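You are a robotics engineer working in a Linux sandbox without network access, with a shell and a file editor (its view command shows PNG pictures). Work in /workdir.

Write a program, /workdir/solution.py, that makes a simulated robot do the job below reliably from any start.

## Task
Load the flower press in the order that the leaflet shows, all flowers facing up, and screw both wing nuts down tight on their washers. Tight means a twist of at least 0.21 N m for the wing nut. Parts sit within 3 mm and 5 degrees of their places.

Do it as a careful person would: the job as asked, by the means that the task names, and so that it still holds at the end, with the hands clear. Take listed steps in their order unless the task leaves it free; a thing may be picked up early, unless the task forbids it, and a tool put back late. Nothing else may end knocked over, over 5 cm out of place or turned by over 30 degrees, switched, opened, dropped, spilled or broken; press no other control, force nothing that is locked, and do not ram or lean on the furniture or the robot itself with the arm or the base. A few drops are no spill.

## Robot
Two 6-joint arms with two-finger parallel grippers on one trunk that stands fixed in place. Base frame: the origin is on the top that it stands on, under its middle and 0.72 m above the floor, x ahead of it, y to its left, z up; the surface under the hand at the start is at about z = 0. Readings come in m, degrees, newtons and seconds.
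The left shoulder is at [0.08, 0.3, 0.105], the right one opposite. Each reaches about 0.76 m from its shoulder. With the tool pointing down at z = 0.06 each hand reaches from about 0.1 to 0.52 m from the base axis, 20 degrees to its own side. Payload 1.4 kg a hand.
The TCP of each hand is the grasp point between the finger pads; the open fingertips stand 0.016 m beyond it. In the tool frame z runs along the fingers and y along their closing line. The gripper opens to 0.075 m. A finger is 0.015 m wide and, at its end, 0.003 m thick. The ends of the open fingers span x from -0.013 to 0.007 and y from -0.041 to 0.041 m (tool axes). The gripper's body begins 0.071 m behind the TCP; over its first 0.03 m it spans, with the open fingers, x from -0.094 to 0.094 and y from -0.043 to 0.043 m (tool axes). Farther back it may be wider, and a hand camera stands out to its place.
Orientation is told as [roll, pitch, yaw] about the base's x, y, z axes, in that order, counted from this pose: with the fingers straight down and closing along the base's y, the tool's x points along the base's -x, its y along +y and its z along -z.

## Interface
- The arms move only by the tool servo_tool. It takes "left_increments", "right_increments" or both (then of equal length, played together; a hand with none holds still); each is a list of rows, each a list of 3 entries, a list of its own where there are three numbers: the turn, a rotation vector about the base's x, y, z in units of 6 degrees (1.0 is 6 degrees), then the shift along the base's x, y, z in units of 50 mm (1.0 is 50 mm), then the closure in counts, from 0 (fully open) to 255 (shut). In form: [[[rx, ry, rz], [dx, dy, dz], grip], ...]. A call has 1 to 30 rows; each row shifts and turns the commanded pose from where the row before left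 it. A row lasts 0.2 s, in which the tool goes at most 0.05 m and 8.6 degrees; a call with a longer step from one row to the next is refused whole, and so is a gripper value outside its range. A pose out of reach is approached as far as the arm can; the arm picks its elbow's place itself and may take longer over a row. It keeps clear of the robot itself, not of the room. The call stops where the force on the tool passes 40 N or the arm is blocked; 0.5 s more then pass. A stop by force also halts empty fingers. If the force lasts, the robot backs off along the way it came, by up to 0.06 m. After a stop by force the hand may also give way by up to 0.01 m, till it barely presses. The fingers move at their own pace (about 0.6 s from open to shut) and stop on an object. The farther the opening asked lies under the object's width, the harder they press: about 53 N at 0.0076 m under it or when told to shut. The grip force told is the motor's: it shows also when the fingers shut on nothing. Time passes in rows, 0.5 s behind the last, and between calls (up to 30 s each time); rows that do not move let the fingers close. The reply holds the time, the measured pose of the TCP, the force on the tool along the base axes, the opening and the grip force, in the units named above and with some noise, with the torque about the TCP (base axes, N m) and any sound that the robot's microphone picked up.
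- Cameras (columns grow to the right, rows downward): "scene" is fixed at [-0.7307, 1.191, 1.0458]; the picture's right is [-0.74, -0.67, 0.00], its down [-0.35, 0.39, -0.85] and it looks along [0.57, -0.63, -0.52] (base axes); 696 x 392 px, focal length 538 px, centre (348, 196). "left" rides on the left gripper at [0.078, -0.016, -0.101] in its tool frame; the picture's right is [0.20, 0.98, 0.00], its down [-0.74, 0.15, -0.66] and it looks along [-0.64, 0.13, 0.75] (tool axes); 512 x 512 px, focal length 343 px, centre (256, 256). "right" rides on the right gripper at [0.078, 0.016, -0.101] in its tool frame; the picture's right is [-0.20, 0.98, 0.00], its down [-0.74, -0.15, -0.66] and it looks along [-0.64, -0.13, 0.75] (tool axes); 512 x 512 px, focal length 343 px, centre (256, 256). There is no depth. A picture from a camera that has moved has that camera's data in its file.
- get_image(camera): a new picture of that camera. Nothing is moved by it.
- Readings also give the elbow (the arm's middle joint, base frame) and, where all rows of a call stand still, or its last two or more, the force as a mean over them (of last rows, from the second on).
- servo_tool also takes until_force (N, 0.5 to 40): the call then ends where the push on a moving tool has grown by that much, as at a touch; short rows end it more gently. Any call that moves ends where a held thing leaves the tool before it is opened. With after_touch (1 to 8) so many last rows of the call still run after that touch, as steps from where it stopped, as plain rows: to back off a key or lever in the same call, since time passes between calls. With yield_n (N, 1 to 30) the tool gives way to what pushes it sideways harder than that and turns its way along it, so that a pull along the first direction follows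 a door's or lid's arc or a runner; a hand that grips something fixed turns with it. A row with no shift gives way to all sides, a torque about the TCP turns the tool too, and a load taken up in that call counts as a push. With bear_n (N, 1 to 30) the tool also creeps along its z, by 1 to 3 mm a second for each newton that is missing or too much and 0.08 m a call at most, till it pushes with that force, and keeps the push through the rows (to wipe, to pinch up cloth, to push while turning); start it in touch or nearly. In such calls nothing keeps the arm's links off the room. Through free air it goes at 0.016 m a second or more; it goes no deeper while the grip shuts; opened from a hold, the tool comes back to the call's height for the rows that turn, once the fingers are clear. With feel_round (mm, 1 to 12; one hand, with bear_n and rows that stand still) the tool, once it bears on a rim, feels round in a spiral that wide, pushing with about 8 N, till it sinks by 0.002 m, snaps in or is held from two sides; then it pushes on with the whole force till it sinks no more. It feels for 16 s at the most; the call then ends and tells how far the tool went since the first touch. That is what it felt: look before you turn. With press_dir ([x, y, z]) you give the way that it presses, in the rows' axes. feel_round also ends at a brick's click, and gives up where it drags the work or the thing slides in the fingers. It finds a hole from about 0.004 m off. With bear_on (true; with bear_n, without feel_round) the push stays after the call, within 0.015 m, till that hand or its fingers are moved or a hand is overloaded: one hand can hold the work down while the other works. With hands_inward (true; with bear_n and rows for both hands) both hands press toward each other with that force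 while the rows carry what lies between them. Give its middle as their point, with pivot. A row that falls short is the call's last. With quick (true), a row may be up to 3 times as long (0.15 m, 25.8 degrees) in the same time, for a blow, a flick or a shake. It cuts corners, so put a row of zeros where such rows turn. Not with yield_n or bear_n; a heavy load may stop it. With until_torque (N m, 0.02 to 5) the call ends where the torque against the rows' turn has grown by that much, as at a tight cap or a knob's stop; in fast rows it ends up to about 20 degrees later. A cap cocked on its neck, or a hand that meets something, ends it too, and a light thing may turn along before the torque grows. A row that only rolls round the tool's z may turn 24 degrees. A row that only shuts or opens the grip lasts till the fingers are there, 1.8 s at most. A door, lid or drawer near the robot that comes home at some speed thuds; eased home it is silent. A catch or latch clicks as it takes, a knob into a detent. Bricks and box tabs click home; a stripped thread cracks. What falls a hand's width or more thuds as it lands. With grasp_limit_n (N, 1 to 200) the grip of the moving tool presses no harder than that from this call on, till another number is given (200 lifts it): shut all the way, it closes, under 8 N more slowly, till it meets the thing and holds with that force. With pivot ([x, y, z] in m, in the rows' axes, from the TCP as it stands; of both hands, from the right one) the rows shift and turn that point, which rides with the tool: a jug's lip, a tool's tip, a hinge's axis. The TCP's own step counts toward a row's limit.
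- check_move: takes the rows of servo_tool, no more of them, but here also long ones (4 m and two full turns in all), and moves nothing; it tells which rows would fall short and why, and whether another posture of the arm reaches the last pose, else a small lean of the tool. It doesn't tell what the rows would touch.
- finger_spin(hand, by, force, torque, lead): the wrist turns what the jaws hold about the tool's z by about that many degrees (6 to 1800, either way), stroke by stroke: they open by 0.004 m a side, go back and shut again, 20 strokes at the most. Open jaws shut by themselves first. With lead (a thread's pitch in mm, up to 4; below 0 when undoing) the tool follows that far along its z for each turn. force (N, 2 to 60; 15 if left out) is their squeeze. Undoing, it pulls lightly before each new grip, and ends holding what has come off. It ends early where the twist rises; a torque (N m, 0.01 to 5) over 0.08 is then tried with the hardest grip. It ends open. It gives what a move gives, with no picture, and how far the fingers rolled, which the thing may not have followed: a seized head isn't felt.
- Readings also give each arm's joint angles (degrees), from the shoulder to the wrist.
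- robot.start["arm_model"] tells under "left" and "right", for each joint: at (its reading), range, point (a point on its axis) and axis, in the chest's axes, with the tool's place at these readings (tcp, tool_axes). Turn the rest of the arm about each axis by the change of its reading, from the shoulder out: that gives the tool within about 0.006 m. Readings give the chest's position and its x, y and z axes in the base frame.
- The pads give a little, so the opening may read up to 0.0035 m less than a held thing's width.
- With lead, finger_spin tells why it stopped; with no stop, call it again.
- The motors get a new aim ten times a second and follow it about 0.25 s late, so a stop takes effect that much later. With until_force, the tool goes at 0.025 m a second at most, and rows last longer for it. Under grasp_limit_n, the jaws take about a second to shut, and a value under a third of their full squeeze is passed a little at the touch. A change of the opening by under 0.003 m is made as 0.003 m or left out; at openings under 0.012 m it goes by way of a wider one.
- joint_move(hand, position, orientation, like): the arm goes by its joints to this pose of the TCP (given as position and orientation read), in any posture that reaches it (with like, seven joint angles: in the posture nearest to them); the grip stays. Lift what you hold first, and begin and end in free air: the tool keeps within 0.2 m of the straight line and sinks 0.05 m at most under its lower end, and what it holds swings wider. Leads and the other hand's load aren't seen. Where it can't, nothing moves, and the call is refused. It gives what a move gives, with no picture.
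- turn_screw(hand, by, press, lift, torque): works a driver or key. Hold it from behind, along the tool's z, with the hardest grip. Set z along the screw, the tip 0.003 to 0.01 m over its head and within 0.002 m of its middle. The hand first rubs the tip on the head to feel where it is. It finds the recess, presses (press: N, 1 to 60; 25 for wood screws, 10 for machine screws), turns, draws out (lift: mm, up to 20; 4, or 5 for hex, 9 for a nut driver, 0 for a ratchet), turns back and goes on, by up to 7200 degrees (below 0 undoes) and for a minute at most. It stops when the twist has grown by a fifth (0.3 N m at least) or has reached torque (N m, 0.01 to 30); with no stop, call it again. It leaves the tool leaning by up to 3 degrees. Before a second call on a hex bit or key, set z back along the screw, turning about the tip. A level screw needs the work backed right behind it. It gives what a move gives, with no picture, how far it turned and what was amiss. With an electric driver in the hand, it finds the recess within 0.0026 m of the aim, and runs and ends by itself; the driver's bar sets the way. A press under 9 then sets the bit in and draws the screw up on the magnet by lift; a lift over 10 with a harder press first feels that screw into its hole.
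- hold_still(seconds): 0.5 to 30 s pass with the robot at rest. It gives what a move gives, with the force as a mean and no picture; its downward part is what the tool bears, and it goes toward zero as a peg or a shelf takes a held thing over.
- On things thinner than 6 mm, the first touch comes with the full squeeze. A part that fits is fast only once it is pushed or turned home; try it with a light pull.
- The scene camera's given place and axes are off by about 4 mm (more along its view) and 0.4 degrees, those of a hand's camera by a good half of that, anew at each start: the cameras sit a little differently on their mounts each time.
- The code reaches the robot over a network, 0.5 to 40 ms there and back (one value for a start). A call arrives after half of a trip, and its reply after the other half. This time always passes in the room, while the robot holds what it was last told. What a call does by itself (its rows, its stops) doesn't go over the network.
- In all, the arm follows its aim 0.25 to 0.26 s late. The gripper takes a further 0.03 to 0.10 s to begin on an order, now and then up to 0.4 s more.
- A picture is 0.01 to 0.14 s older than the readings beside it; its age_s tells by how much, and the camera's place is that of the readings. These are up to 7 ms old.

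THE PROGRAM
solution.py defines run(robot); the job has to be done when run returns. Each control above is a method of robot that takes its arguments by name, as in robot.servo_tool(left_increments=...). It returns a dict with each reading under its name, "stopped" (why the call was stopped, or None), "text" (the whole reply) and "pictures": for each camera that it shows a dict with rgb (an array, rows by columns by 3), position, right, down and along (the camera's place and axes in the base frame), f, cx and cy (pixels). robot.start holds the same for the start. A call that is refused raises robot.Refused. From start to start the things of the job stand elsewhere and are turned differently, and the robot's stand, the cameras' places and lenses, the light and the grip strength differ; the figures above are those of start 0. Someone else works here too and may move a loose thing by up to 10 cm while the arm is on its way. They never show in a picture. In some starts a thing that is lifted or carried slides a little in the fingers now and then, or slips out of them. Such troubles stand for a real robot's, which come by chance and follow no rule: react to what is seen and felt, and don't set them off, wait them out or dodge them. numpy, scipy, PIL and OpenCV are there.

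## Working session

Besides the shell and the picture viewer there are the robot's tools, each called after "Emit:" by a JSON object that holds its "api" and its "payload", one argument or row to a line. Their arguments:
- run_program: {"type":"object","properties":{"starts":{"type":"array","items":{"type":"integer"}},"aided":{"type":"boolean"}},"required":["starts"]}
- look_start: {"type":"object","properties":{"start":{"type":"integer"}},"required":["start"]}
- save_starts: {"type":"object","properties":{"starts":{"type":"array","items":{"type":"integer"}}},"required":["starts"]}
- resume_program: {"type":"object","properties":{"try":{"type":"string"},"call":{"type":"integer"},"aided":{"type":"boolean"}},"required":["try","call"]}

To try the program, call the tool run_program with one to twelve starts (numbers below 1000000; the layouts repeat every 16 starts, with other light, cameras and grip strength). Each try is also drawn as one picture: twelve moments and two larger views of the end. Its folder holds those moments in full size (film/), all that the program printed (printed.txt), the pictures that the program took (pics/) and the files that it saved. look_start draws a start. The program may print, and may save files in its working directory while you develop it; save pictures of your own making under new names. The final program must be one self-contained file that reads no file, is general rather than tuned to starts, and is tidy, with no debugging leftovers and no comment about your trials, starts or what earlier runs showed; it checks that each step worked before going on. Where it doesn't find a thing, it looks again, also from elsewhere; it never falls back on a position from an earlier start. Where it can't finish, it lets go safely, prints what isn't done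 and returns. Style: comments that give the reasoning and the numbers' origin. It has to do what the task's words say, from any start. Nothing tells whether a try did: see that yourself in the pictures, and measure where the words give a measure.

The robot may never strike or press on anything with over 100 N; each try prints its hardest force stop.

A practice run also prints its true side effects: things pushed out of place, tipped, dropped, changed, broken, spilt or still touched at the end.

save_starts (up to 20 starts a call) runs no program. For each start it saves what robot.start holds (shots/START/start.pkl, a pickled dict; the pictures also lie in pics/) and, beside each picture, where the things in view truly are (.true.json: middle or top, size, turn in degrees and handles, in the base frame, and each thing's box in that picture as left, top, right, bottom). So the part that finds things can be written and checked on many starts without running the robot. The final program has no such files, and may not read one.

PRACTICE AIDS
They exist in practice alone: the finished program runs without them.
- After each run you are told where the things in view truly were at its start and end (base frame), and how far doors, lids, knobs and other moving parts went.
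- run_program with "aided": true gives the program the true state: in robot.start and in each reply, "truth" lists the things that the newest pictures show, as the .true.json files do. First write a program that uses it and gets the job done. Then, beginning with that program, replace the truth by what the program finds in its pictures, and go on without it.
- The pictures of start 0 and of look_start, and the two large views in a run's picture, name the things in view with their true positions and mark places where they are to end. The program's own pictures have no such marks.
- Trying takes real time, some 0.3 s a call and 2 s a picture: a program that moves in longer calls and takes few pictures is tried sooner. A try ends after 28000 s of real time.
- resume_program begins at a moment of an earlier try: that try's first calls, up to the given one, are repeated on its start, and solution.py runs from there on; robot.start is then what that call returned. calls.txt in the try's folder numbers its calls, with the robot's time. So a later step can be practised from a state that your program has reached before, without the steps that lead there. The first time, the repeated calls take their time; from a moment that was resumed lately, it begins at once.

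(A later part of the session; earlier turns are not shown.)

```bash
cd /workdir/dev; cat p6_job.py
```

```text
# ---------------------------------------------------------------------------
# The workplace: what is where, and taking and laying down any part
# ---------------------------------------------------------------------------

# Where an arm first looks at the mat: x, y, z, yaw and pitch for the left one, mirrored for the right.
# The postures differ widely, so that each joint's error shows, and together they cover the arm's racks.
TOUR = ((-0.04, 0.10, 0.12, -45, 10), (-0.05, 0.20, 0.13, -5, 10), (-0.06, 0.33, 0.13, -10, 10),
        (-0.04, 0.27, 0.11, -60, 10), (-0.07, 0.24, 0.11, 25, 15), (0.00, 0.14, 0.11, -95, 10),
        (-0.04, 0.15, 0.10, -130, 0), (-0.02, 0.38, 0.11, -40, 20))
STRIPS = {"pad": 4, "pink": 1, "yellow": 1, "purple": 1, "lid": 1}


class Workplace:
    def __init__(self, robot):
        mat = find_mat(View(robot.start["pictures"]["scene"]))
        if mat is None:
            mat = find_mat(View(robot.get_image(camera="scene")["pictures"]["scene"]))
        if mat is None:
            raise Trouble("the mat with the press does not show")
        self.arms = [Arm(robot, hand, mat) for hand in ("left", "right")]
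        # The nearer arm works at the press. The other one brings it what it can't reach.
        self.main, self.helper = self.arms[::1 if mat[1, 3] >= 0 else -1]
        self.active = None
        self.press = turn(EZ, -90 * self.main.side)   # x along it, away from the main arm
        self.top = BASE_TOP          # of the stack
        self.fitted = []             # the washers and nuts that are on the bolts
        self.loose = []              # the parts that lie about, as far as they are known
        self.left = dict(STRIPS, **{"washer": 2, "wing nut": 2})   # how many are still to be fitted
        self.hint = np.zeros(3)      # where a part was last lost
        self.stray = None            # its name, until it has been looked for
        self.mistaken = []           # poses at which a closer look found nothing

    # -- room ----------------------------------------------------------------

    def use(self, arm):
        """Only one arm works at a time. The other waits, swung outward."""
        if arm is not self.active:
            self.park(self.arms[arm is self.arms[0]])
            self.active = arm
        return arm

    def turn_to(self, side):
        """Washers and nuts need an upright hand, so each bolt is served by the nearer arm."""
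        self.main, self.helper = sorted(self.arms, key=lambda arm: arm.distance(self.bolt(side)))

    def nearest(self, spot):
        """The arms by their distance from a spot. Changing arms is worth 0.1 m."""
        return sorted(self.arms, key=lambda arm: arm.distance(spot) - 0.1 * (arm is self.active))

    @staticmethod
    def park(arm):
        if arm.fixes:
            arm.rise()
        arm.swing(45)

    def relief(self, without=None, loose=True):
        """What stands on the table. The raised table with the leaflet begins right behind the mat."""
        things = [block(0, 0, *MAT_HALF, MAT_TOP), block(MAT_HALF[0] + 0.3, 0, 0.3, 0.7, 1.0)]
        things += [block(x, y, 0.003, 0.023, RAIL_TOP) for x in (-0.055, 0.055) for y in RAIL_ROWS]
        things += [ring(5 * MM, PEDESTAL_TOP) + [x, y, 0] for x, y in PEDESTALS]
        things += [carry(self.press, points) for points in (
            block(0, 0, 0.106, 0.034, BASE_TOP), block(0, 0, HALF_LENGTH, 0.028, self.top),
            ring(3 * MM, BOLT_TOP, -HOLE_SPAN), ring(3 * MM, BOLT_TOP, HOLE_SPAN))]
        # The robot's own mast, in three steps, and the feet of its arms.
        own = [ring(0.050, 0.045), ring(0.042, 0.09), ring(0.025, 1.0)]
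        own += [points for arm in self.arms for points in (
            ring(0.045, 0.15) + arm.kin.points[0] * [1, 1, 0], block(*arm.kin.points[0, :2], 0.04, 0.1, 0.005))]
        things += [carry(self.main.to_mat, points) for points in own]
        return Relief(things + [part.corners() for part in self.fitted + self.loose * loose if part is not without])

    @staticmethod
    def fits(arm, tool, hand, relief, margin=JOINT_MARGIN):
        """Whether the hand gets down to a pose, clear of its joints' ends and of things."""
        if tool is None or arm.room(tool) < margin:
            return False
        way = arm.way_up(tool)[::-1] + [tool]
        passed = [between(a, b, share) for a, b in zip(way, way[1:]) for share in (0, 0.25, 0.5, 0.75, 1)]
        return (min(relief.clearance(pose, hand) for pose in passed) > -0.1 * MM
                and min(arm.room(pose) for pose in way) > margin)

    def can_go(self, arm, tool, hand, relief):
        """Likewise, and clear of the robot itself."""
        return self.fits(arm, tool, hand, relief) and self.use(arm).follows(arm.way_up(tool)[::-1] + [tool])

    # -- looking -------------------------------------------------------------

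    def calibrate(self, arm):
        """Looks at the mat from each posture of the tour, and again until the arm's model has twice
        foretold where the grid would show to a third of a square. Returns the pictures."""
        views, foretold, relief = [], 0, self.relief()
        self.use(arm)
        for count, (x, y, z, yaw, pitch) in enumerate(TOUR * 2):
            if foretold >= 2 and count >= len(TOUR):
                break
            goal = tool_pose((x, y * arm.side, z), yaw * arm.side, pitch)
            if self.can_go(arm, goal, OPEN_HAND, relief):
                arm.move(goal)
                view = arm.look(afresh=foretold < 2)
                if view.surprise is not None:
                    foretold += len(arm.fixes) > 2 and np.linalg.norm(view.surprise[3:]) < GRID / 3
                    views.append(view)
        if foretold < 2:
            raise Trouble(f"the {arm.hand} camera does not find its place over the mat")
        return views

    def look_at(self, spot, unlike=(), height=CARRY_HEIGHT + 5 * MM):
        """A picture of a spot from as near as may be, not from the side of the pictures in unlike."""
        relief = self.relief()
        for arm in self.nearest(spot):
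            options = []
            for yaw in range(-180, 180, 30):
                # The spot shows above the fingers or, if need be, off to one side or between them.
                for right, down, cost in ((0, -0.42, 0), (-0.37, -0.4, 70), (0.37, -0.4, 70), (0, -0.12, 110)):
                    tool = tool_pose((0, 0, height), yaw, 10)
                    camera = tool @ arm.camera
                    ray = camera[:3, :3] @ [right, down, 1]
                    tool = shift((spot - camera[:3, 3] - ray * (spot[2] - camera[2, 3]) / ray[2])) @ tool
                    if all(angle_between(ray * [1, 1, 0], (spot - view.eye) * [1, 1, 0]) > 55 for view in unlike):
                        options.append((cost + abs(wrap(yaw - tool_yaw(arm.pose))) / 2, tool))
            for _, tool in sorted(options, key=lambda option: option[0]):
                if self.can_go(arm, tool, OPEN_HAND, relief):
                    arm.aim_opening(MAX_OPENING)
                    arm.travel(tool)
                    return arm.look()
        return None

    def on_press(self, part):
        """Whether a sighting is of something that has been fitted, or of the press's own base."""
        if isinstance(part, Strip):
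            return np.abs(carry(inverse(self.press), part.pose[:3, 3])[:2]).max() < 0.012 and (
                part.pose[2, 3] < self.top + 8 * MM)
        return any(other.name == part.name and other.is_at(part.pose) for other in self.fitted)

    def note(self, view, name, heights):
        """Adds what a picture shows of one kind of part to what is known. The better sighting counts."""
        finder = {"washer": find_washers, "wing nut": find_nuts}.get(name, find_strips)
        relief = self.relief(loose=False)
        for part in (part for height in heights for part in finder(view, relief, height)):
            same = [other for other in self.loose if other.name == part.name and (
                other.is_at(part.pose) or STRIPS.get(part.name) == 1) or type(other) is type(part) and apart(
                other.pose, part.pose) < 8 * MM]
            debug('note', part.name, sp(part.pose), round(part.support, 2), round(part.merit), len(same), self.on_press(part))
            if self.left[part.name] and not self.on_press(part) and all(part.merit > other.merit for other in same):
                self.loose = [other for other in self.loose if other not in same] + [part]

    def doubted(self, part):
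        return sum(np.linalg.norm(part.pose[:2, 3] - pose[:2, 3]) < 0.012 for pose in self.mistaken)

    def known(self, name):
        """The loose parts of a name: the likeliest first, then those nearest to where one was last."""
        return sorted((part for part in self.loose if part.name == name), key=lambda part: (
            2 * self.doubted(part) + (part.support < 0.5), np.linalg.norm(part.pose[:2, 3] - self.hint[:2])))

    def search(self, name, count):
        """Looks over the table until count parts of a name are known: outward from where a part was last,
        first the near spots, these again from another side, then likewise the far ones."""
        xs = (-0.03, -0.16) if name in STRIPS else (-0.11, -0.21, 0.04)
        spots = sorted(((x, y, 0.01) for x in xs for y in np.arange(-0.45, 0.46, 0.15)),
                       key=lambda spot: np.linalg.norm(spot - self.hint))
        near, far, earlier = [(*self.hint[:2], 0.01)] + spots[:4], spots[4:], {}
        for spot in near * 2 + far * 2:
            if sum(not self.doubted(part) for part in self.known(name)) >= count:
                break
            view = self.look_at(np.array(spot), earlier.get(spot, ()), 0.125 if name in STRIPS else 0.105)
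            if view is not None:
                earlier[spot] = [view]
                # What fell near the press may lie on top of it.
                on_stack = np.linalg.norm(spot) < 0.2 and self.top > 0.025
                self.note(view, name, [0.014, self.top + 4 * MM] if on_stack else [0.014])

    def find(self, name):
        """A loose part of this name. One that has gone astray is looked for first: it may lie on others."""
        stray, self.stray = self.stray, None
        if stray:
            self.search(stray, min(len(self.known(stray)) + 1, self.left[stray]))
        if stray != name:
            self.search(name, 1)
        if not self.known(name):
            raise Trouble(f"no {name} is to be found")
        return self.known(name)[0]

    def forget(self, part):
        self.loose = [other for other in self.loose if other is not part]
        self.hint = part.pose[:3, 3]

    def measure_press(self, view, sides=(-1, 1)):
        """The base has a millimetre or two of play in its cradle, so the bolts are measured again and again."""
        foot = self.top + 2 * MM * bool(self.fitted) + MM
        fit = Fit(bolts_shape(foot, sides), self.press, [view], [0, 0, 0.5, 1.5 * MM, 1.5 * MM, 0], (6, 4, 3, 2, 1.5),
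                  ignore=lambda points, pixels, view: ~view.shows(pixels) | (points[:, 2] < foot + 0.5 * MM))
        debug('press', sp(fit.pose), round(fit.support, 2), [(carry(fit.pose, [s * HOLE_SPAN, 0, 0]) - self.bolt(s))[:2] * 1e3 for s in sides])
        if fit.support > 0.4:
            self.press = fit.pose

    def bolt(self, side):
        return carry(self.press, [side * HOLE_SPAN, 0, 0])

    def press_view(self):
        """A picture along the press, with both bolts in it."""
        arm = self.use(self.main)
        arm.travel(tool_pose((0, 0.045 * arm.side, 0.1), -90 * arm.side, 10))
        return arm.look()

    # -- taking and laying down ----------------------------------------------

    def choose(self, arm, part, grips):
        """The first of these grips that the arm can make, or None."""
        relief = self.relief(without=part)
        for grip in grips:
            tool = grip.tool(relief)
            if self.can_go(arm, tool, grip.hand, relief):
                debug('grip', arm.hand, part.name, grip.exact, grip.pitch, round(tool_yaw(tool)), tool[:3, 3] * 1e3, round(arm.room(tool)))
                return grip
        return None

    def straddle(self, arm, grip):
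        """Brings the open fingers down beside a part. Someone may move it meanwhile, so it is looked at
        from just above, and again when the fingers are down."""
        part, relief = grip.part, self.relief(without=grip.part)
        self.use(arm).aim_opening(grip.opening)
        goal, down = grip.tool(relief), False
        for _ in range(8):
            # Fingertips that rub on the table can't be steered, so they touch it only at the very end.
            lift = max(2.5 * MM - relief.clearance(goal, grip.hand), 0) if down else HOVER
            if down:
                arm.move(shift(0, 0, lift) @ goal, 0.05)
                arm.settle(shift(0, 0, lift) @ goal, level=MM, height=0.6 * MM, tries=5)
            else:
                arm.travel(shift(0, 0, lift) @ goal)
            view = arm.look()
            fit = Fit(part.shape, part.pose, [view], part.spread, part.reaches) if down else part.refit([view])
            debug('down' if down else 'hover', part.name, sp(fit.pose), round(fit.support, 2), show(twist_between(part.pose, fit.pose)), show(twist_between(shift(0, 0, lift) @ goal, arm.pose)), arm.force)
            if down:
                down = fit.support > 0.6 * part.support and np.linalg.norm((fit.pose - part.pose)[:3, 3]) < 4 * MM
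                if down and np.linalg.norm((arm.pose - goal)[:2, 3]) < 1.8 * MM:
                    if lift > 0.5 * MM:
                        arm.move(goal, 0.03)
                    return
                continue
            if fit.support < 0.35 or isinstance(part, Strip) and print_on(view, fit.pose)[0] not in (None, part.name):
                self.mistaken.append(part.pose)
                raise Lost(part, "is not where it was seen")
            before, goal = goal, grip.tool(relief, part.seen(fit, view).pose)
            if goal is None:
                raise Lost(part, "lies with no room for the fingers")
            down = apart(before, goal) < 8 * MM
        raise Trouble(f"the fingers don't get beside the {part.name}")

    def pick(self, arm, grip):
        """Grips a part and lifts it."""
        part = grip.part
        self.straddle(arm, grip)
        arm.set_opening(0, grasp_limit_n=part.squeeze)
        debug('closed', arm.opening, arm.squeeze, arm.force)
        if not (arm.holds and grip.widths[0] < arm.opening < grip.widths[1]):
            arm.set_opening(grip.opening)
            raise Lost(part, f"was missed by the {arm.hand} hand")
        part.in_hand = inverse(arm.pose) @ part.pose
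        if grip.exact:
            # While it still rests on something, its height is known, and so its place in the hand shows best.
            view = arm.look()
            fit = Fit(part.shape, part.pose, [view], [0.5, 0.5, part.spread[2], 2 * MM, 2 * MM, 0.3 * MM], part.reaches)
            debug('gripped', sp(inverse(part.pose) @ fit.pose), round(fit.support, 2), sp(inverse(view.tool) @ fit.pose))
            part.in_hand = inverse(view.tool) @ fit.pose
        arm.load, part.grip = part, grip
        self.forget(part)
        arm.rise()

    def track(self, arm, needed=True):
        """Measures afresh how the part lies in the hand, since it may have slid. Returns its true pose."""
        part, view = arm.load, arm.look()
        guess = view.tool @ part.in_hand
        fit = Fit(part.shape, guess, [view], [0.3] * 3 + [0.2 * MM] * 3, (2.5, 1.5))
        # What slips mostly turns about the line between the fingertips.
        pivot, line = carry(view.tool, (TIP - 4 * MM) * EZ), view.tool[:3, 1]
        guesses = [shift(z * MM * view.tool[:3, 2] + x * MM * view.tool[:3, 0]) @ turn(line, tilt, pivot) @ guess
                   for tilt in (0, -4, 4, -9, 9, -15, 15) for x, z in ((0, 0), (0, 3), (-5, 0), (5, 0))]
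        loose = best_fit(part.shape, guesses, [view], part.slip, (8, 6, 4, 2.5, 1.5), 0.52, axes=guess[:3, :3])
        debug('track', sp(loose.pose), 'slip', sp(inverse(guess) @ loose.pose), round(loose.support, 2), round(fit.support, 2))
        if loose.support > fit.support + 0.05:
            fit = loose
        if fit.support > 0.33:
            part.in_hand = inverse(view.tool) @ fit.pose
        elif needed:
            raise Trouble(f"the {part.name} does not show in the {arm.hand} hand")
        return view.tool @ part.in_hand

    def release(self, arm):
        part, arm.load = arm.load, None
        arm.set_opening(part.grip.opening)
        arm.rise()

    def first_place(self, arm, part, in_hand, places, relief, otherwise=None):
        """The first of these poses of a part to which the arm can bring it."""
        return next((place for place in places
                     if self.can_go(arm, place @ inverse(in_hand), part.grip.hand, relief)), otherwise)

    def lay(self, arm, place):
        """Sets the held part down at a pose."""
        part = arm.load
        arm.travel(shift(0, 0, HOVER) @ place @ inverse(part.in_hand))
        if isinstance(part, Strip):
            self.track(arm, needed=False)
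        goal = place @ inverse(part.in_hand)
        goal = shift(0, 0, max(0, -self.relief().clearance(goal, part.grip.hand))) @ goal
        arm.move(shift(0, 0, 4 * MM) @ goal, 0.05)
        arm.move(goal, 0.03)
        arm.settle(goal, level=2 * MM, height=0.8 * MM, tries=3)
        part.pose, part.support = place, 1.0
        self.loose.append(part)
        self.hint = place[:3, 3]
        self.release(arm)

    def free_places(self, part, pose):
        """Poses in which a part that lay at pose could be laid down, the nearest to the press first:
        level on an empty rack for a strip, else as it lay, turned any way, on a bare part of the mat."""
        relief = self.relief()
        if isinstance(part, Strip):
            way = turn(EZ, 180 * (pose[0, 0] < 0))
            places = [shift(0, row, RAIL_TOP + part.thickness) @ way for row in sorted(RAIL_ROWS, key=abs)]
            return [shift(0, 0, MM) @ place for place in places
                    if part.resting(place, relief)[2, 3] < place[2, 3] + MM]
        spots = sorted(((x, y, 0) for x in (-0.085, 0, 0.08) for y in np.arange(-0.28, 0.281, 0.035)),
                       key=lambda spot: np.hypot(spot[0] + 0.05, spot[1]))
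        return (part.resting(shift(spot) @ turn(EZ, yaw) @ shift(-pose[:3, 3]) @ pose, relief, MM) for spot in spots
                if relief.under(np.vstack([ring(radius * MM, 0) for radius in range(0, 27, 3)]) + spot).max() < MAT_TOP + MM
                for yaw in sorted(range(-180, 180, 30), key=abs))

    def move_part(self, arm, part, suits):
        """Has an arm lay a part down at a free place that suits. Returns whether it found a way to."""
        grip = self.choose(arm, part, part.grips())
        if grip is None:
            return False
        relief, part.grip = self.relief(without=part), grip
        place = self.first_place(arm, part, inverse(grip.tool(relief)) @ part.pose,
                                 filter(suits, self.free_places(part, part.pose)), relief)
        if place is None:
            return False
        debug('move to', sp(place))
        self.pick(arm, grip)
        self.lay(arm, place)
        return True

    def suits_main(self, grips, place, relief):
        """Whether the main arm could take a part from a place by one of these grips, with room to spare."""
        return any(self.fits(self.main, grip.tool(relief, place), grip.hand, relief, 2 * JOINT_MARGIN) for grip in grips)

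    def clear_away(self, strip):
        """Moves a strip that is in the way to an empty rack."""
        if not any(self.move_part(arm, strip, lambda place: True) for arm in (self.main, self.helper)):
            raise Lost(strip, "is in the way, and neither hand gets at it")

    def take(self, part):
        """Takes a strip or a washer with the main arm. If it can't get at it, the other arm brings it nearer."""
        for other in [other for other in self.loose if isinstance(other, Strip) and other is not part]:
            if other.lies_on(part.pose) or other.lies_on(self.press):
                self.clear_away(other)
        def suits(place):
            return self.suits_main(usual, place, self.relief(without=part))

        grips = part.grips()
        usual = grips[:len(grips) // 2]
        grip = self.choose(self.main, part, usual)
        if grip is None:
            if not self.move_part(self.helper, part, suits):
                # The only racks that both arms reach may be taken by strips that are needed later.
                nearest = sorted((other for other in self.loose if isinstance(other, Strip)
                                  and other.pose[1, 3] * self.main.side < 0), key=lambda other: abs(other.pose[1, 3]))
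                if nearest and nearest[0] is not part and self.move_part(
                        self.main, nearest[0], lambda place: place[1, 3] * self.main.side > 0):
                    self.move_part(self.helper, part, suits)
            grip = self.choose(self.main, part, part.grips())
        if grip is None:
            raise Lost(part, "lies where neither hand gets at it")
        self.pick(self.main, grip)

    def recover(self, trouble):
        """After a failed step: nothing in the hands, and the working arm up and out of the way."""
        print(f"Trying again: {trouble}.")
        debug('RECOVER', trouble)
        if isinstance(trouble, Lost):
            self.forget(trouble.part)
            self.stray = trouble.part.name
        arm = self.active
        try:
            arm.rise()
            if arm.load:
                part = arm.load
                lying = arm.pose @ part.in_hand
                place = self.first_place(arm, part, part.in_hand, self.free_places(part, lying), self.relief())
                if place is None:
                    raise Trouble(f"there is no place for the {part.name}")
                self.lay(arm, place)
        except Lost as lost:
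            self.recover(lost)
```

```bash
cd /workdir/dev; cat p7_press.py
```

```text
# ---------------------------------------------------------------------------
# The job
# ---------------------------------------------------------------------------

TRIES = 6                        # of each step
# From where the leaflet is read: x, y, z, yaw and pitch for the left arm, mirrored for the right.
READING = ((0.02, 0.20, 0.39, -30, 62), (0.00, 0.20, 0.39, -45, 62), (-0.03, 0.20, 0.35, -15, 70),
           (-0.03, 0.15, 0.35, -35, 70))

# The job asks for 0.21 N m. Up to 0.47 the fingers stay on the wings and the thread takes no harm.
TIGHT = 0.36
SQUEEZE_PER_TWIST = 40           # N per N m: the wings pry the fingers apart, which tells the twist a second time
FORK = 0.015                     # the fingers' opening beside the hub, which is 13.8 mm across
FORK_LAG = 33                    # degrees that they then turn before their edges meet the wings
STROKE = 195                     # degrees: half a turn of the nut, and a run-up
PITCH = 1 * MM                   # of the thread


class Job(Workplace):
    def persist(self, what, step, done):
        """Repeats a step until a look shows that it has worked."""
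        for _ in range(TRIES):
            try:
                step()
            except Trouble as trouble:
                self.recover(trouble)
            if done():
                self.stray = None
                debug('DONE', what, self.main.reply['time_s'])
                return
        raise Trouble(f"{what} has failed {TRIES} times")

    def survey(self):
        for arm in (self.helper, self.main):
            for view in self.calibrate(arm):
                self.note(view, "pad", [RAIL_TOP + 3 * MM])
        view = self.press_view()
        base = Fit(SHEET, shift(0, 0, BASE_TOP) @ self.press, [view], (0, 0, 1, 2 * MM, 2 * MM, 0), (8, 6, 4, 2.5))
        self.press = shift(0, 0, -BASE_TOP) @ base.pose
        self.measure_press(view)

    def read_order(self):
        """The layers as the leaflet shows them, from the bottom up."""
        for arm in (self.main, self.helper):
            self.use(arm).rise()
            arm.swing(0)
            order = None
            for x, y, z, yaw, pitch in READING:
                goal = tool_pose((x, y * arm.side, z), yaw * arm.side, pitch)
                if order is None and arm.room(goal) > JOINT_MARGIN:
                    arm.move(goal)
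                    order = read_leaflet(arm.look())
            arm.swing(0)
            if order:
                return order
        raise Trouble("the leaflet can't be read")

    # -- strips and washers --------------------------------------------------

    def enter_bolts(self, seat, depth):
        """Brings the held part, which is to end at seat, onto the bolts until their tips are depth into it."""
        arm, part = self.main, self.main.load
        holes = carry(seat, part.holes)

        def at(height):
            return shift(0, 0, BOLT_TOP + height - holes[0, 2]) @ seat @ inverse(part.in_hand)

        def entered():
            now = carry(self.track(arm), part.holes)
            debug('entered', (now - holes)[:, :2].ravel() * 1e3, (now[:, 2] - BOLT_TOP) * 1e3)
            return np.abs(now - holes)[:, :2].max(), now[:, 2].max() < BOLT_TOP - depth / 2

        arm.travel(at(8 * MM))
        for _ in range(6):
            self.track(arm)
            arm.settle(at(2 * MM), carry(part.in_hand, part.holes), 0.6 * MM, 1.2 * MM)
            arm.move(at(-depth), 0.02)
            aside, deep = entered()
            if aside < 1.5 * MM and not deep:
                arm.move(at(-depth - MM), 0.02)
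                aside, deep = entered()
            if aside < 3 * MM and deep:
                return
            arm.move(at(6 * MM), 0.03)
        raise Trouble(f"the {part.name} does not go onto the bolts")

    def slide_down(self, seat):
        """Lowers the held part along the bolts until the fingertips all but touch the stack, and lets go."""
        arm, part = self.main, self.main.load
        goal = seat @ inverse(part.in_hand)
        lowest = carry(goal, np.vstack(finger_shape(part.width, [(0, 2)]).pieces))[:, 2].min()
        gap, start = max(self.top - lowest, 0) + MM, arm.pose[2, 3] - goal[2, 3]
        # In one long move the hand would stray sideways by 2 mm, more than the holes' clearance.
        for height in np.linspace(start, gap, max(int((start - gap) / 0.012), 0) + 2)[1:]:
            arm.move(shift(0, 0, height) @ goal, 0.05)
        self.release(arm)

    def add_layer(self, name):
        model = Strip(name)

        def seat():
            return shift(0, 0, self.top + model.thickness) @ self.press

        def step():
            strip = self.find(name)
            self.take(strip)
            if strip.in_hand[1, 1] < 0:   # it could only be taken the other way round
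                strip.in_hand = strip.in_hand @ turn(EZ, 180)
            self.enter_bolts(seat(), 4.5 * MM)
            self.slide_down(seat())

        def done():
            view = self.press_view()
            fit = Fit(model.shape, seat(), [view], [0.5, 0.5, 1, MM, MM, MM], (4, 2.5, 1.5))
            off = carry(fit.pose, model.holes) - carry(seat(), model.holes)
            debug('placed', name, sp(inverse(seat()) @ fit.pose), round(fit.support, 2), print_on(view, fit.pose)[0])
            if fit.support < 0.45 or np.abs(off).max() > 2.5 * MM or print_on(view, fit.pose)[0] != name:
                return False
            self.top += model.thickness
            self.measure_press(view)
            return True

        self.hint = np.zeros(3)
        self.persist(f"laying the {name}", step, done)
        self.left[name] -= 1

    def add_washer(self, side):
        model = Washer()

        def step():
            washer = self.find("washer")
            self.take(washer)
            held = tool_pose(np.zeros(3), -90 * self.main.side) @ washer.in_hand
            seat = shift(self.bolt(side)[:2], self.top + washer.thickness) @ turn(EZ, heading(held[:3, 0]))
            self.enter_bolts(seat, 3.5 * MM)
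            self.slide_down(seat)

        def done():
            self.main.aim_opening(0.06)
            view, seat = self.press_view(), shift(self.bolt(side)[:2], self.top + model.thickness)
            fit = Fit(Shape(WASHER.pieces), seat, [view], [1, 1, 0, MM, MM, MM])
            debug('washer', sp(inverse(seat) @ fit.pose), round(fit.support, 2))
            self.measure_press(view)
            model.pose = fit.pose
            return fit.support > 0.45 and apart(seat, fit.pose) < 4 * MM

        self.turn_to(side)
        self.hint = self.bolt(side) - 0.1 * EX
        self.persist("putting a washer on", step, done)
        self.fitted.append(model)
        self.left["washer"] -= 1

    # -- wing nuts -----------------------------------------------------------

    def study(self, nut):
        """One picture leaves it open which way a nut lies, so it is looked at from two sides, and a third if need be."""
        spot, views, relief = carry(nut.pose, 8 * MM * EZ), [], self.relief(loose=False)
        for _ in range(3):
            view = self.look_at(spot, views, CARRY_HEIGHT)
            if view is None:
                break
            views.append(view)
            if len(views) > 1:
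                found = [Nut().seen(nut.refit(views, nut.ROUGH), view)]
                found += [other for view in views for other in find_nuts(view, relief, spot[2], views, spot)]
                best = max(found, key=lambda other: other.support)
                debug('study', len(views), [(round(o.tilt), round(o.support, 2)) for o in found], sp(best.pose)[3:], round(heading(best.pose[:3, 0])))
                nut.pose, nut.support = best.pose, best.support
                if best.support > 0.5:
                    break
        if nut.support < 0.45:
            self.mistaken.append(shift(spot))
            raise Lost(nut, "does not show where it was believed to be")
        if nut.tilt < 20:
            nut.pose = shift(nut.pose[:3, 3]) @ turn(EZ, nut.wings)
        resting = nut.resting(nut.pose, relief)
        debug('studied', round(nut.tilt), round(np.degrees(nut.pose[2, 0])), (resting - nut.pose)[2, 3] * 1e3)
        if apart(resting, nut.pose) < 2 * MM:
            nut.pose = resting

    def stand_up(self, arm, nut, side):
        """Has an arm set a lying nut down on the lid, where the main arm reaches it, on the rim of its seat
        and as nearly upright as the hand can hold it there. Returns whether it found a way to."""
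        def tipped(spot, tilt, yaw):
            rim = HUB_RADIUS * abs(np.sin(np.radians(tilt)))
            return shift(spot[:2], self.top + rim + 0.5 * MM) @ turn(EZ, yaw) @ turn(EX, tilt)

        nut.grip = self.choose(arm, nut, nut.useful_grips(nut.pose))
        if nut.grip is None:
            return False
        relief = self.relief(without=nut)
        in_hand = inverse(nut.grip.tool(relief)) @ nut.pose
        spots = [self.bolt(share * side) for share in (0.45, 0, -0.45)]
        spots = spots[:1] + [spot for spot in spots[1:] if self.main.distance(spot) < UPRIGHT_REACH - 0.02]
        way = min((1, -1), key=lambda way: (tipped(spots[0], 30 * way, 0) @ inverse(in_hand))[2, 2])
        yaws = sorted(range(-180, 180, 15), key=lambda yaw: abs(wrap(yaw - nut.wings)))
        places = [tipped(spot, tilt * way, yaw) for tilt in range(15, 41, 5) for spot in spots for yaw in yaws]
        place = self.first_place(arm, nut, in_hand, places, relief)
        if place is None:
            return False
        debug('upright at', round(angle_between(place[:3, 2], EZ)), round(tool_yaw(place @ inverse(in_hand))), place[:2, 3] * 1e3)
        self.pick(arm, nut.grip)
        self.lay(arm, self.first_place(arm, nut, nut.in_hand, [place] + places, relief, place))
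        nut.pose = shift(nut.pose[:2, 3], self.top) @ turn(EZ, nut.wings)
        return True

    def bring_nut_nearer(self, nut):
        """Has either arm move a nut to a place from which the main arm can take it by the wings,
        even if it falls 8 mm and 12 degrees off."""
        def suits(place):
            middle, tilt = carry(place, HUB_HEIGHT * EZ), 0 if nut.tilt < 20 else Nut.TILTS[0]
            wings = heading(np.cross(EZ, place[:3, 2]) if tilt else place[:3, 0])
            poses = (nut.resting(shift(middle) @ turn(EZ, wings + 12 * by) @ shift(0, 8 * MM * off, 0)
                                 @ turn(EX, tilt) @ shift(0, 0, -HUB_HEIGHT), relief)
                     for by, off in ((0, 0), (-1, -1), (1, 1), (-1, 1), (1, -1)))
            return all(self.suits_main(nut.useful_grips(pose), pose, relief) for pose in poses)

        relief = self.relief(without=nut)
        if not any(self.move_part(arm, nut, suits) for arm in self.nearest(nut.pose[:3, 3])):
            self.mistaken.append(nut.pose)
            raise Lost(nut, "lies where neither hand gets at it")

    def take_nut(self, side):
        """Ends with a nut upright between the fingers. The nuts lie on their sides, and the hand can't
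        lean far enough to take one like that and screw it on, so it is first stood up on the lid."""
        for _ in range(5):
            nut = self.find("wing nut")
            self.study(nut)
            if nut.tilt < 20:
                grip = self.choose(self.main, nut, nut.useful_grips(nut.pose))
                if grip:
                    self.pick(self.main, grip)
                    return nut
            elif any(self.stand_up(arm, nut, side) for arm in self.nearest(nut.pose[:3, 3])):
                continue
            self.bring_nut_nearer(nut)
        raise Trouble("the wing nut does not come to stand upright")

    def fork(self, side, height, yaw):
        """The hand over a nut whose seat is at height, with the fingers' edges equally far from the bolt."""
        return tool_pose([*self.bolt(side)[:2], height + 5.5 * MM + TIP], yaw) @ shift(3.3 * MM, 0, 0)

    def stroke_start(self, side):
        """The yaw from which the wrist can make a whole stroke, with the camera on the robot's side."""
        def possible(start):
            return all(self.main.room(self.fork(side, height, start - back)) > JOINT_MARGIN + 2
                       for back in (0, STROKE / 2, STROKE + 12) for height in (BOLT_TOP + 0.01, self.top))

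        start = next(filter(possible, sorted(range(0, 210, 3), key=lambda start: abs(start - STROKE / 2))), None)
        if start is None:
            raise Trouble("the wrist has too little room at the bolt")
        return start

    def stroke(self, poses, start, degrees, **options):
        """Turns clockwise through poses(yaw), 7.4 degrees a row after a gentle first one."""
        turns = np.linspace(min(3.5, degrees / 3), degrees, max(int(np.ceil((degrees - 3.5) / 7.4)) + 1, 3))
        return self.main.follow([poses(start - turned) for turned in [*turns, degrees]], **options)

    def seen_on_bolt(self, side, nut):
        """Whether the nut shows squarely on the bolt. With its axis known, one picture tells its height."""
        views, spread = [self.main.look()], (0, 0, 8, 0.2 * MM, 0.2 * MM, MM)
        best = None
        if nut.pose is not None:
            guesses = [shift(self.bolt(side)[:2], nut.pose[2, 3] + up * MM) @ turn(EZ, nut.wings + by)
                       for up in (0, -1, 1) for by in (0, -8, 8)]
            best = best_fit(NUT, guesses, views, spread, (4, 2.5, 1.5), 0.55)
        if best is None or best.support < 0.45:
            guesses = [shift(self.bolt(side)[:2], height) @ turn(EZ, wings) for wings in range(0, 180, 12)
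                       for height in np.linspace(self.top + WASHER_THICKNESS, BOLT_TOP, 4)]
            best = best_fit(NUT, guesses, views, spread, (4, 2.5, 1.5), 0.6)
        debug('on bolt', round(best.pose[2, 3] * 1e3, 1), round(heading(best.pose[:3, 0])), round(best.support, 2), 'expected', nut.pose is not None and (round(nut.pose[2, 3] * 1e3, 1), round(nut.wings)))
        if best.support > 0.34:      # a bare bolt gives 0.25 at most; brass against wood 0.42 at least
            nut.pose = best.pose
        return best.support > 0.34

    def start_thread(self, side, start):
        """Sets an upright nut on a bolt's tip and gives it half a turn under a light push."""
        def at(height, yaw=start):
            wings = heading((tool_pose(np.zeros(3), yaw) @ nut.in_hand)[:3, 0])
            return shift(self.bolt(side)[:2], BOLT_TOP + height) @ turn(EZ, wings) @ inverse(nut.in_hand)

        arm, nut = self.main, self.take_nut(side)
        # Brass shows poorly against the lid's wood, so its place in the hand is measured over the mat.
        arm.travel(tool_pose((0, 0.16 * arm.side, CARRY_HEIGHT), start - 90))
        self.track(arm)
        arm.travel(at(0.012) @ shift(-0.012, 0, 0))   # a little aside, so that it does not hide the bolt
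        self.measure_press(arm.look(), [side])
        arm.move(at(6 * MM), 0.05)
        miss = arm.settle(at(1.5 * MM), carry(nut.in_hand, nut.holes), 0.5 * MM, MM)
        # It sinks 1.5 mm onto the tapered tip. The arm is soft: aiming 4 mm lower pushes with about 10 N.
        for height in (-1.5 * MM, -4 * MM):
            arm.move(at(height), 0.02)
        debug('on tip', round(miss, 1), (carry(arm.pose @ nut.in_hand, np.zeros(3)) - self.bolt(side)) * 1e3, arm.force)
        self.stroke(lambda yaw: at(-5.5 * MM, yaw), start, 180)
        debug('turned', (carry(arm.pose @ nut.in_hand, np.zeros(3)) - self.bolt(side)) * 1e3, arm.force, arm.torque)
        arm.move(arm.pose, 0.02)
        nut.pose, arm.load = arm.pose @ nut.in_hand, None
        arm.set_opening(MAX_OPENING)
        return nut

    def twist(self):
        """What the wrist's motors feel about the upright, in N m, friction included."""
        self.main.send([self.main.aim] * 2)
        return self.main.torque[2]

    def fork_stroke(self, side, nut, start):
        """Gripping the wing tips, the fingers slip at 0.3 N m. So they straddle the hub like a fork and
        push the wings round with their edges, for half a turn or until the twist has risen to TIGHT."""
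        def poses(yaw):
            return self.fork(side, max(nut.pose[2, 3] - PITCH / 4, self.top + WASHER_THICKNESS), yaw)

        def first_yaw():
            # Closing 15 degrees short of the wings, the fingers can't press on a nut that is already tight.
            return min(start, start + 8 - (start + 8 - (nut.wings - FORK_LAG + 15)) % 180)

        arm, end = self.main, start - STROKE
        arm.aim_opening(MAX_OPENING)
        arm.travel(poses(first_yaw()))
        if not self.seen_on_bolt(side, nut):
            raise Lost(nut, "is not on its bolt")
        if abs(wrap(first_yaw() - tool_yaw(arm.pose))) > 20:
            return
        yaw = first = first_yaw()
        arm.settle(poses(first), [[0, side * 0.01, TIP] for side in (-1, 1)], level=0.9 * MM, tries=4)
        arm.set_opening(FORK, grasp_limit_n=HARDEST)
        if arm.opening < FORK + 3 * MM:
            stopped = self.stroke(poses, first, first - end, until_torque=0.15)
            felt, yaw = [self.twist()], first + wrap(tool_yaw(arm.pose) - first + 100) - 100
            debug('stroke', round(first), round(yaw), stopped, arm.torque, arm.squeeze, arm.opening, arm.force)
            seated = stopped or arm.squeeze > 0.08 * SQUEEZE_PER_TWIST
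            nut.free_twists += [] if seated else felt
            while seated:
                by_wrist = np.mean(felt[-2:]) - np.median(nut.free_twists or [0.11])
                debug('  twist', round(yaw), round(by_wrist, 2), arm.squeeze, arm.opening, (arm.pose[:3, 3] - poses(yaw)[:3, 3]) * 1e3)
                # Both readings mislead once the hand has been pushed off the bolt's axis.
                if np.linalg.norm((arm.pose - poses(yaw))[:2, 3]) > 3.5 * MM and arm.squeeze > 0.2 * SQUEEZE_PER_TWIST:
                    break
                nut.tight = (by_wrist + arm.squeeze / SQUEEZE_PER_TWIST) / 2 > TIGHT
                if nut.tight or yaw < end - 8 or arm.opening > FORK + 4.5 * MM:
                    break
                self.stroke(poses, yaw, 4)
                felt, yaw = felt + [self.twist()], yaw - 4
        turned = max(wrap(nut.wings - FORK_LAG - first + 15, 180) - 15 + first - yaw, 0)
        nut.pose = nut.pose @ shift(0, 0, -PITCH * turned / 360) @ turn(EZ, -turned)
        arm.set_opening(MAX_OPENING)

    def screw_down(self, side, nut, start):
        """It has 5 mm of thread to go: ten strokes, and two or three to tighten."""
        for _ in range(20):
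            self.fork_stroke(side, nut, start)
            if nut.tight:
                return
        raise Trouble("the wing nut does not come tight")

    def add_nut(self, side):
        def step():
            nonlocal nut
            self.use(self.main).aim_opening(MAX_OPENING)
            self.main.travel(self.fork(side, BOLT_TOP + 0.01, start))
            if not self.seen_on_bolt(side, nut):
                nut = self.start_thread(side, start)
            self.screw_down(side, nut, start)

        self.turn_to(side)
        nut, start = Nut(), self.stroke_start(side)
        debug('start', self.main.hand, start)
        self.hint = self.bolt(side) * 0.5 - 0.11 * EX
        self.persist("screwing a wing nut on", step, lambda: nut.tight)
        self.fitted.append(nut)
        self.left["wing nut"] -= 1
        return nut

    def prove_nut(self, side, nut):
        """Tries a nut once more with a fresh hold. Drawing the second one down may have eased the first."""
        self.turn_to(side)
        self.use(self.main)
        nut.tight = False
        self.persist("tightening a wing nut again", lambda: self.screw_down(side, nut, self.stroke_start(side)),
                     lambda: nut.tight)

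    def work(self):
        self.survey()
        order = self.read_order()
        checkpoint(self, 'read')
        for name in order:
            self.add_layer(name)
        checkpoint(self, 'lid')
        for side in (-1, 1):
            self.add_washer(side)
        checkpoint(self, 'washers')
        self.nuts()

    def nuts(self):
        first = self.add_nut(1)
        checkpoint(self, 'nut')
        self.prove_nut(-1, self.add_nut(-1))
        self.prove_nut(1, first)

    def withdraw(self):
        """Leaves both hands empty, raised and away from the press."""
        for arm in sorted(self.arms, key=lambda arm: arm is not self.active):
            try:
                if arm.load:
                    # With no free place for it, it is let go just above what lies under it.
                    arm.move(arm.load.resting(arm.pose @ arm.load.in_hand, self.relief(), 2 * MM)
                             @ inverse(arm.load.in_hand), 0.05)
                    self.release(arm)
                self.park(arm)
            except Trouble as trouble:
                print(f"The {arm.hand} arm stays where it is: {trouble}.")


def run(robot):
    job = None
    try:
        job = Job(robot)
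        job.work()
        print("The press is loaded as the leaflet shows, and both wing nuts are tight.")
    except Trouble as trouble:
        print(f"Not finished: {trouble}.")
        if job:
            print("Still to be fitted:", ", ".join(f"{count} x {name}" for name, count in job.left.items() if count))
    if job:
        job.withdraw()
```

```bash
cd /workdir/dev; cat dbg.py full.py off.py build.py ed.py rp.sh lg.py e16.py e17.py; ls /workdir/runs | tail -30; df -h /workdir | tail -1
```

```text
import pickle,sys
np.set_printoptions(linewidth=200,suppress=True,precision=2)
def show(t): return np.r_[np.degrees(t[:3]),t[3:]*1e3]
def sp(T): return show(twist_between(np.eye(4),T))
DBG=open('debug.txt','w')
def debug(*a): print('[%d #%d]'%(len(LOG)-1,SPY[0].n),*a,file=DBG,flush=True)
SPY=[]
class Spy:
    def __init__(s,robot): s.r=robot; s.start=robot.start; s.Refused=robot.Refused; s.f=open('replies.txt','w'); s.n=0; s.truth=None; SPY.append(s)
    def __getattr__(s,name):
        fn=getattr(s.r,name)
        def call(**k):
            r=fn(**k); s.n+=1
            if r.get('truth'): s.truth=r['truth']
            a={x:(np.round(np.sum([np.r_[np.array(w[0])*6,np.array(w[1])*50] for w in y],0),2).tolist(),len(y),y[-1][2]) if x.endswith('increments') else y for x,y in k.items()}
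            other='right_' if 'left' in str(k) else 'left_'
            s.f.write('#%d %s %s\n   stopped=%r %s\n'%(s.n,name,a,r.get('stopped'),' | '.join(l for l in r['text'].split('\n') if not l.startswith((other,'chest')) and 'elbow:' not in l) if name!='get_image' else '')); s.f.flush()
            return r
        return call
REAL_LOOK=Arm.look
LOG=[]; LOGF=open('log.pkl','wb')
def look(a,afresh=False,tag=''):
    v=REAL_LOOK(a,afresh); tag=tag or sys._getframe(1).f_code.co_name; v.fixed=v.surprise is not None; v.n=len(LOG)
    if afresh or not v.fixed or np.abs(show(v.surprise)).max()>2.5: debug('look',len(LOG),a.hand[0],tag,show(v.surprise) if v.fixed else 'UNFIXED')
    d=dict(tag=tag,hand=a.hand,rgb=cv2.imencode('.png',v.rgb.astype(np.uint8))[1],fixed=v.fixed,f=v.f,centre=v.centre,pose=v.pose,tool=v.tool,opening=a.opening,truth=getattr(a.robot,'truth',None)); pickle.dump(d,LOGF); LOGF.flush(); LOG.append(0); return v
Arm.look=look
def spy(a,target,dist,yaw,pitch,pixel=(256,110)):
    T=tool_pose((0,0,0),yaw,pitch); C=T@a.camera
    ray=unit(C[:3,:3]@np.r_[(np.array(pixel)-256)/343,1])
    return shift(np.array(target)-dist*ray-C[:3,3])@T
def things(robot,name):
    t=robot.truth; t=t['things'] if isinstance(t,dict) else t
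    return [x for x in t if name in x['name'] and x['centre'][2]>-.02]
def flat(o,depth=0):
    """objects -> plain data"""
    if isinstance(o,(Arm,)): return ('Arm',o.hand)
    return o
def checkpoint(job,name):
    """Saves the job's state; resume at call SPY[0].n."""
    import io
    class P(pickle.Pickler):
        def persistent_id(s,o):
            if isinstance(o,Spy): return 'robot'
            if isinstance(o,type) and globals().get(o.__name__) is o: return 'c:'+o.__name__
            for k in('SHEET','BOARD','NUT','WASHER'):
                if o is globals()[k]: return 'c:'+k
    def plain(o):
        return o
    for a in job.arms: a.reply={k:v for k,v in a.reply.items() if k!='pictures'}; a.tip_views=[None]*len(a.tip_views)
    with open('ck_%s.pkl'%name,'wb') as f: P(f,protocol=2).dump((SPY[0].n,job))
    debug('checkpoint',name,SPY[0].n)
def restore(robot,path):
    class U(pickle.Unpickler):
        def persistent_load(s,k): return robot if k=='robot' else globals()[k[2:]]
    n,job=U(open(path,'rb')).load(); robot.n=n
    return job
REAL_PLAY=Arm.play_rows; MOVF=open('moves.pkl','wb')
def play_rows(a,aims,**o):
    before=(a.aim,a.told,a.joints)
    try: return REAL_PLAY(a,aims,**o)
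    finally:
        pickle.dump(dict(n=SPY[0].n,hand=a.hand,before=before,aims=aims[-4:],count=len(aims),told=a.told,joints=a.joints,options=o,force=a.force,torque=a.torque,stopped=a.reply['stopped'],load=a.load.name if a.load else None,by=sys._getframe(2).f_code.co_name+'/'+sys._getframe(3).f_code.co_name,t=a.reply['time_s']),MOVF); MOVF.flush()
Arm.play_rows=play_rows
def restore_any(robot,name):
    import glob
    for p in sorted(glob.glob('/workdir/runs/*/ck_%s.pkl'%name),reverse=True):
        try: job=restore(robot,p)
        except Exception as e: continue
        a=job.active
        if np.abs(np.array(a.reply[a.hand+'_position'])-robot.start[a.hand+'_position']).max()<.0004 and abs(a.reply['time_s']-robot.start['time_s'])<3:
            debug('restored',p); fresh=Job.__new__(Job)
            for k,v in dict(stray=None).items():
                if not hasattr(job,k): setattr(job,k,v)
            for a in job.arms: a.kin.limits[2,0]=np.radians(32)
            return job
    raise SystemExit('no checkpoint')
REAL_RUN=run
def run(robot): REAL_RUN(Spy(robot))
import sys,pickle,glob,json
import numpy as np
exec(''.join(open(p).read() for p in sorted(glob.glob('/workdir/dev/p[0-9]*_*.py'))))
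np.set_printoptions(linewidth=200,suppress=True,precision=2)
class Fake:
    def __init__(s,n): s.start=pickle.load(open(f'/workdir/shots/{n}/start.pkl','rb'))
def arms(n=0,mat=None):
    r=Fake(n); mat=shift(.275,.05,0) if mat is None else mat
    return Arm(r,'left',mat),Arm(r,'right',mat)
def load(run):
    f=open(glob.glob(f'/workdir/runs/{run}/log.pkl' if '_' in run else f'/workdir/runs/{run}*/log.pkl')[0],'rb'); out=[]
    try:
        while 1: out.append(pickle.load(f))
    except (EOFError,pickle.UnpicklingError): pass
    return out[0] if isinstance(out[0],list) else out
def pic(d): return d['rgb'] if d['rgb'].ndim==3 else cv2.imdecode(d['rgb'],1)
def views(run,idx=None):
    out=[]; log=load(run)
    for d in (log if idx is None else [log[k] for k in idx]):
        v=View(dict(rgb=pic(d),f=d['f'],cx=d['centre'][0]+.5,cy=d['centre'][1]+.5,right=EX,down=EY,along=EZ,position=np.zeros(3)))
        v.pose,v.tool,v.d=d['pose'],d['tool'],d; v.clear&=~grown(finger_shape(d['opening']).mask(v,v.tool),3); v.clear[385:]=False; out.append(v)
    return out

def draw(v,items,scale=2,box=None):
    im=cv2.resize(v.rgb.astype(np.uint8)[...,::-1].copy(),None,fx=scale,fy=scale,interpolation=cv2.INTER_CUBIC)
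    for shape,pose in items:
        _,px,n=shape.outline(v,pose)
        for p,m,ok in zip(px,n,v.shows(px)):
            q=(p+.5)*scale-.5; cv2.circle(im,tuple(np.round(q*16).astype(int).tolist()),12,(0,255,0) if ok else (0,0,255),-1,cv2.LINE_AA,4)
    if box is not None: x0,y0,x1,y1=(np.array(box)*scale).astype(int); im=im[max(y0,0):y1,max(x0,0):x1]
    return im
def sheet(ims,cols):
    h=max(i.shape[0] for i in ims); w=max(i.shape[1] for i in ims); rows=(len(ims)+cols-1)//cols
    S=np.zeros((rows*h,cols*w,3),np.uint8)
    for k,im in enumerate(ims): S[k//cols*h:k//cols*h+im.shape[0],k%cols*w:k%cols*w+im.shape[1]]=im
    cv2.imwrite('/tmp/s.png',S)
def show(t): return np.r_[np.degrees(t[:3]),t[3:]*1e3]
def sp(T): return show(twist_between(np.eye(4),T))
def debug(*a): print('     ',*a)
def loadall(p):
    f=open(p,'rb'); out=[]
    try:
        while 1: out.append(pickle.load(f))
    except (EOFError,pickle.UnpicklingError): pass
    return out
def scatter(pts,xr,yr,size=(250,220)):
    im=np.full((size[1],size[0],3),255,np.uint8); f=lambda x,y:(int((x-xr[0])/(xr[1]-xr[0])*size[0]),int((yr[1]-y)/(yr[1]-yr[0])*size[1]))
    cv2.line(im,f(xr[0],0),f(xr[1],0),(180,)*3); cv2.line(im,f(0,yr[0]),f(0,yr[1]),(180,)*3)
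    for y in(-.5,.5): cv2.line(im,f(xr[0],y),f(xr[1],y),(230,)*3)
    for x,y,c in pts: cv2.circle(im,f(x,y),2,cv2.cvtColor(np.uint8([[[c*47%180,255,200]]]),cv2.COLOR_HSV2BGR)[0,0].tolist(),-1)
    cv2.rectangle(im,(0,0),(size[0]-1,size[1]-1),(0,0,0)); return im
def job_from(path,robot=None):
    class U(pickle.Unpickler):
        def persistent_load(s,k): return robot if k=='robot' else globals()[k[2:]]
        def find_class(s,m,n): return globals()[n] if n in globals() and m not in('numpy','builtins') and not m.startswith('numpy') else super().find_class(m,n)
    return U(open(path,'rb')).load()[1]
import sys,glob
parts=sorted(glob.glob('/workdir/dev/p[0-9]*_*.py'))
src=''.join(open(p).read() for p in parts)
for e in sys.argv[1:]: src+='\n\n'+open('/workdir/dev/'+e).read()
open('/workdir/solution.py','w').write(src)
compile(src,'solution.py','exec')
def sub(f,a,b):
    s=open(f).read(); assert s.count(a)==1,(f,a[:60],s.count(a)); open(f,'w').write(s.replace(a,b))
def span(f,a,z,b):
    """replace from the start of a up to the start of z"""
    s=open(f).read(); assert s.count(a)==1,(f,a[:60],s.count(a)); i=s.index(a); j=s.index(z,i+len(a)) if z else len(s); open(f,'w').write(s[:i]+b+s[j:])
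#!/bin/bash
# rp.sh run from to
awk -v a=$2 -v b=$3 '/^#/{n=substr($1,2)+0} n>=a&&n<=b' /workdir/runs/$1/replies.txt | sed -E "s/(left|right)_//g; s/\| wrist_torque[^|]*//; s/\| (left|right) joints allow.*//; s/stopped=None //; s/servo_tool \{'increments': //; s/gripper_width/w/; s/finger_force/ff/; s/position/p/; s/orientation/o/; s/joint angles/j/; s/time_s/t/" | paste - - | sed 's/\t */ /' | cut -c1-${4:-300}
import sys,pickle,glob,cv2,numpy as np
# lg.py run cols scale idx[:x0,y0,x1,y1] ...
exec(open('/workdir/dev/off.py').read()); log=load(sys.argv[1]); cols,scale=int(sys.argv[2]),float(sys.argv[3]); ims=[]
for a in sys.argv[4:]:
    k,_,box=a.partition(':'); d=log[int(k)]; im=pic(d)[...,::-1]
    if box: x0,y0,x1,y1=map(int,box.split(',')); im=im[y0:y1,x0:x1]
    im=cv2.resize(np.ascontiguousarray(im),None,fx=scale,fy=scale,interpolation=cv2.INTER_AREA if scale<1 else cv2.INTER_CUBIC)
    cv2.putText(im,'%s %s'%(k,d['tag']),(4,14),0,.5,(0,255,0),1); ims.append(im)
h=max(i.shape[0] for i in ims); w=max(i.shape[1] for i in ims); rows=(len(ims)+cols-1)//cols
S=np.zeros((rows*h,cols*w,3),np.uint8)
for k,im in enumerate(ims): S[k//cols*h:k//cols*h+im.shape[0],k%cols*w:k%cols*w+im.shape[1]]=im
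cv2.imwrite('/tmp/s.png',S)
def run(robot):
    robot=Spy(robot); job=Job(robot); job.frictions=[]
    try:
        job.survey(); debug('SURVEY',[(p.name,(p.pose[:3,3]*1e3).round().tolist()) for p in job.loose],job.main.reply['time_s'])
        order=job.read_order(); debug('ORDER',order,job.main.reply['time_s']); checkpoint(job,'read')
        for name in order: job.add_layer(name)
        checkpoint(job,'lid')
        for side in(1,-1): job.add_washer(side)
        checkpoint(job,'washers')
    except Trouble as e:
        print('TROUBLE',e,robot.n); debug('TROUBLE',e)
def run(robot):
    robot=Spy(robot); job=restore_any(robot,'washers')
    try: job.nuts()
    except Trouble as e: print('TROUBLE',e); debug('TROUBLE',e)
    job.withdraw()
025_start102
025_start103
025_start105
025_start107
025_start108
025_start109
025_start110
025_start111
025_start96
025_start97
025_start99
026_start108
026_start109
026_start110
026_start98
027_start108
027_start109
027_start110
027_start98
028_start110
029_start110
030_start110
031_start112
031_start113
031_start114
031_start115
031_start116
031_start117
031_start118
031_start119
/dev/vda        252G  4.2G   78G   6% /
```

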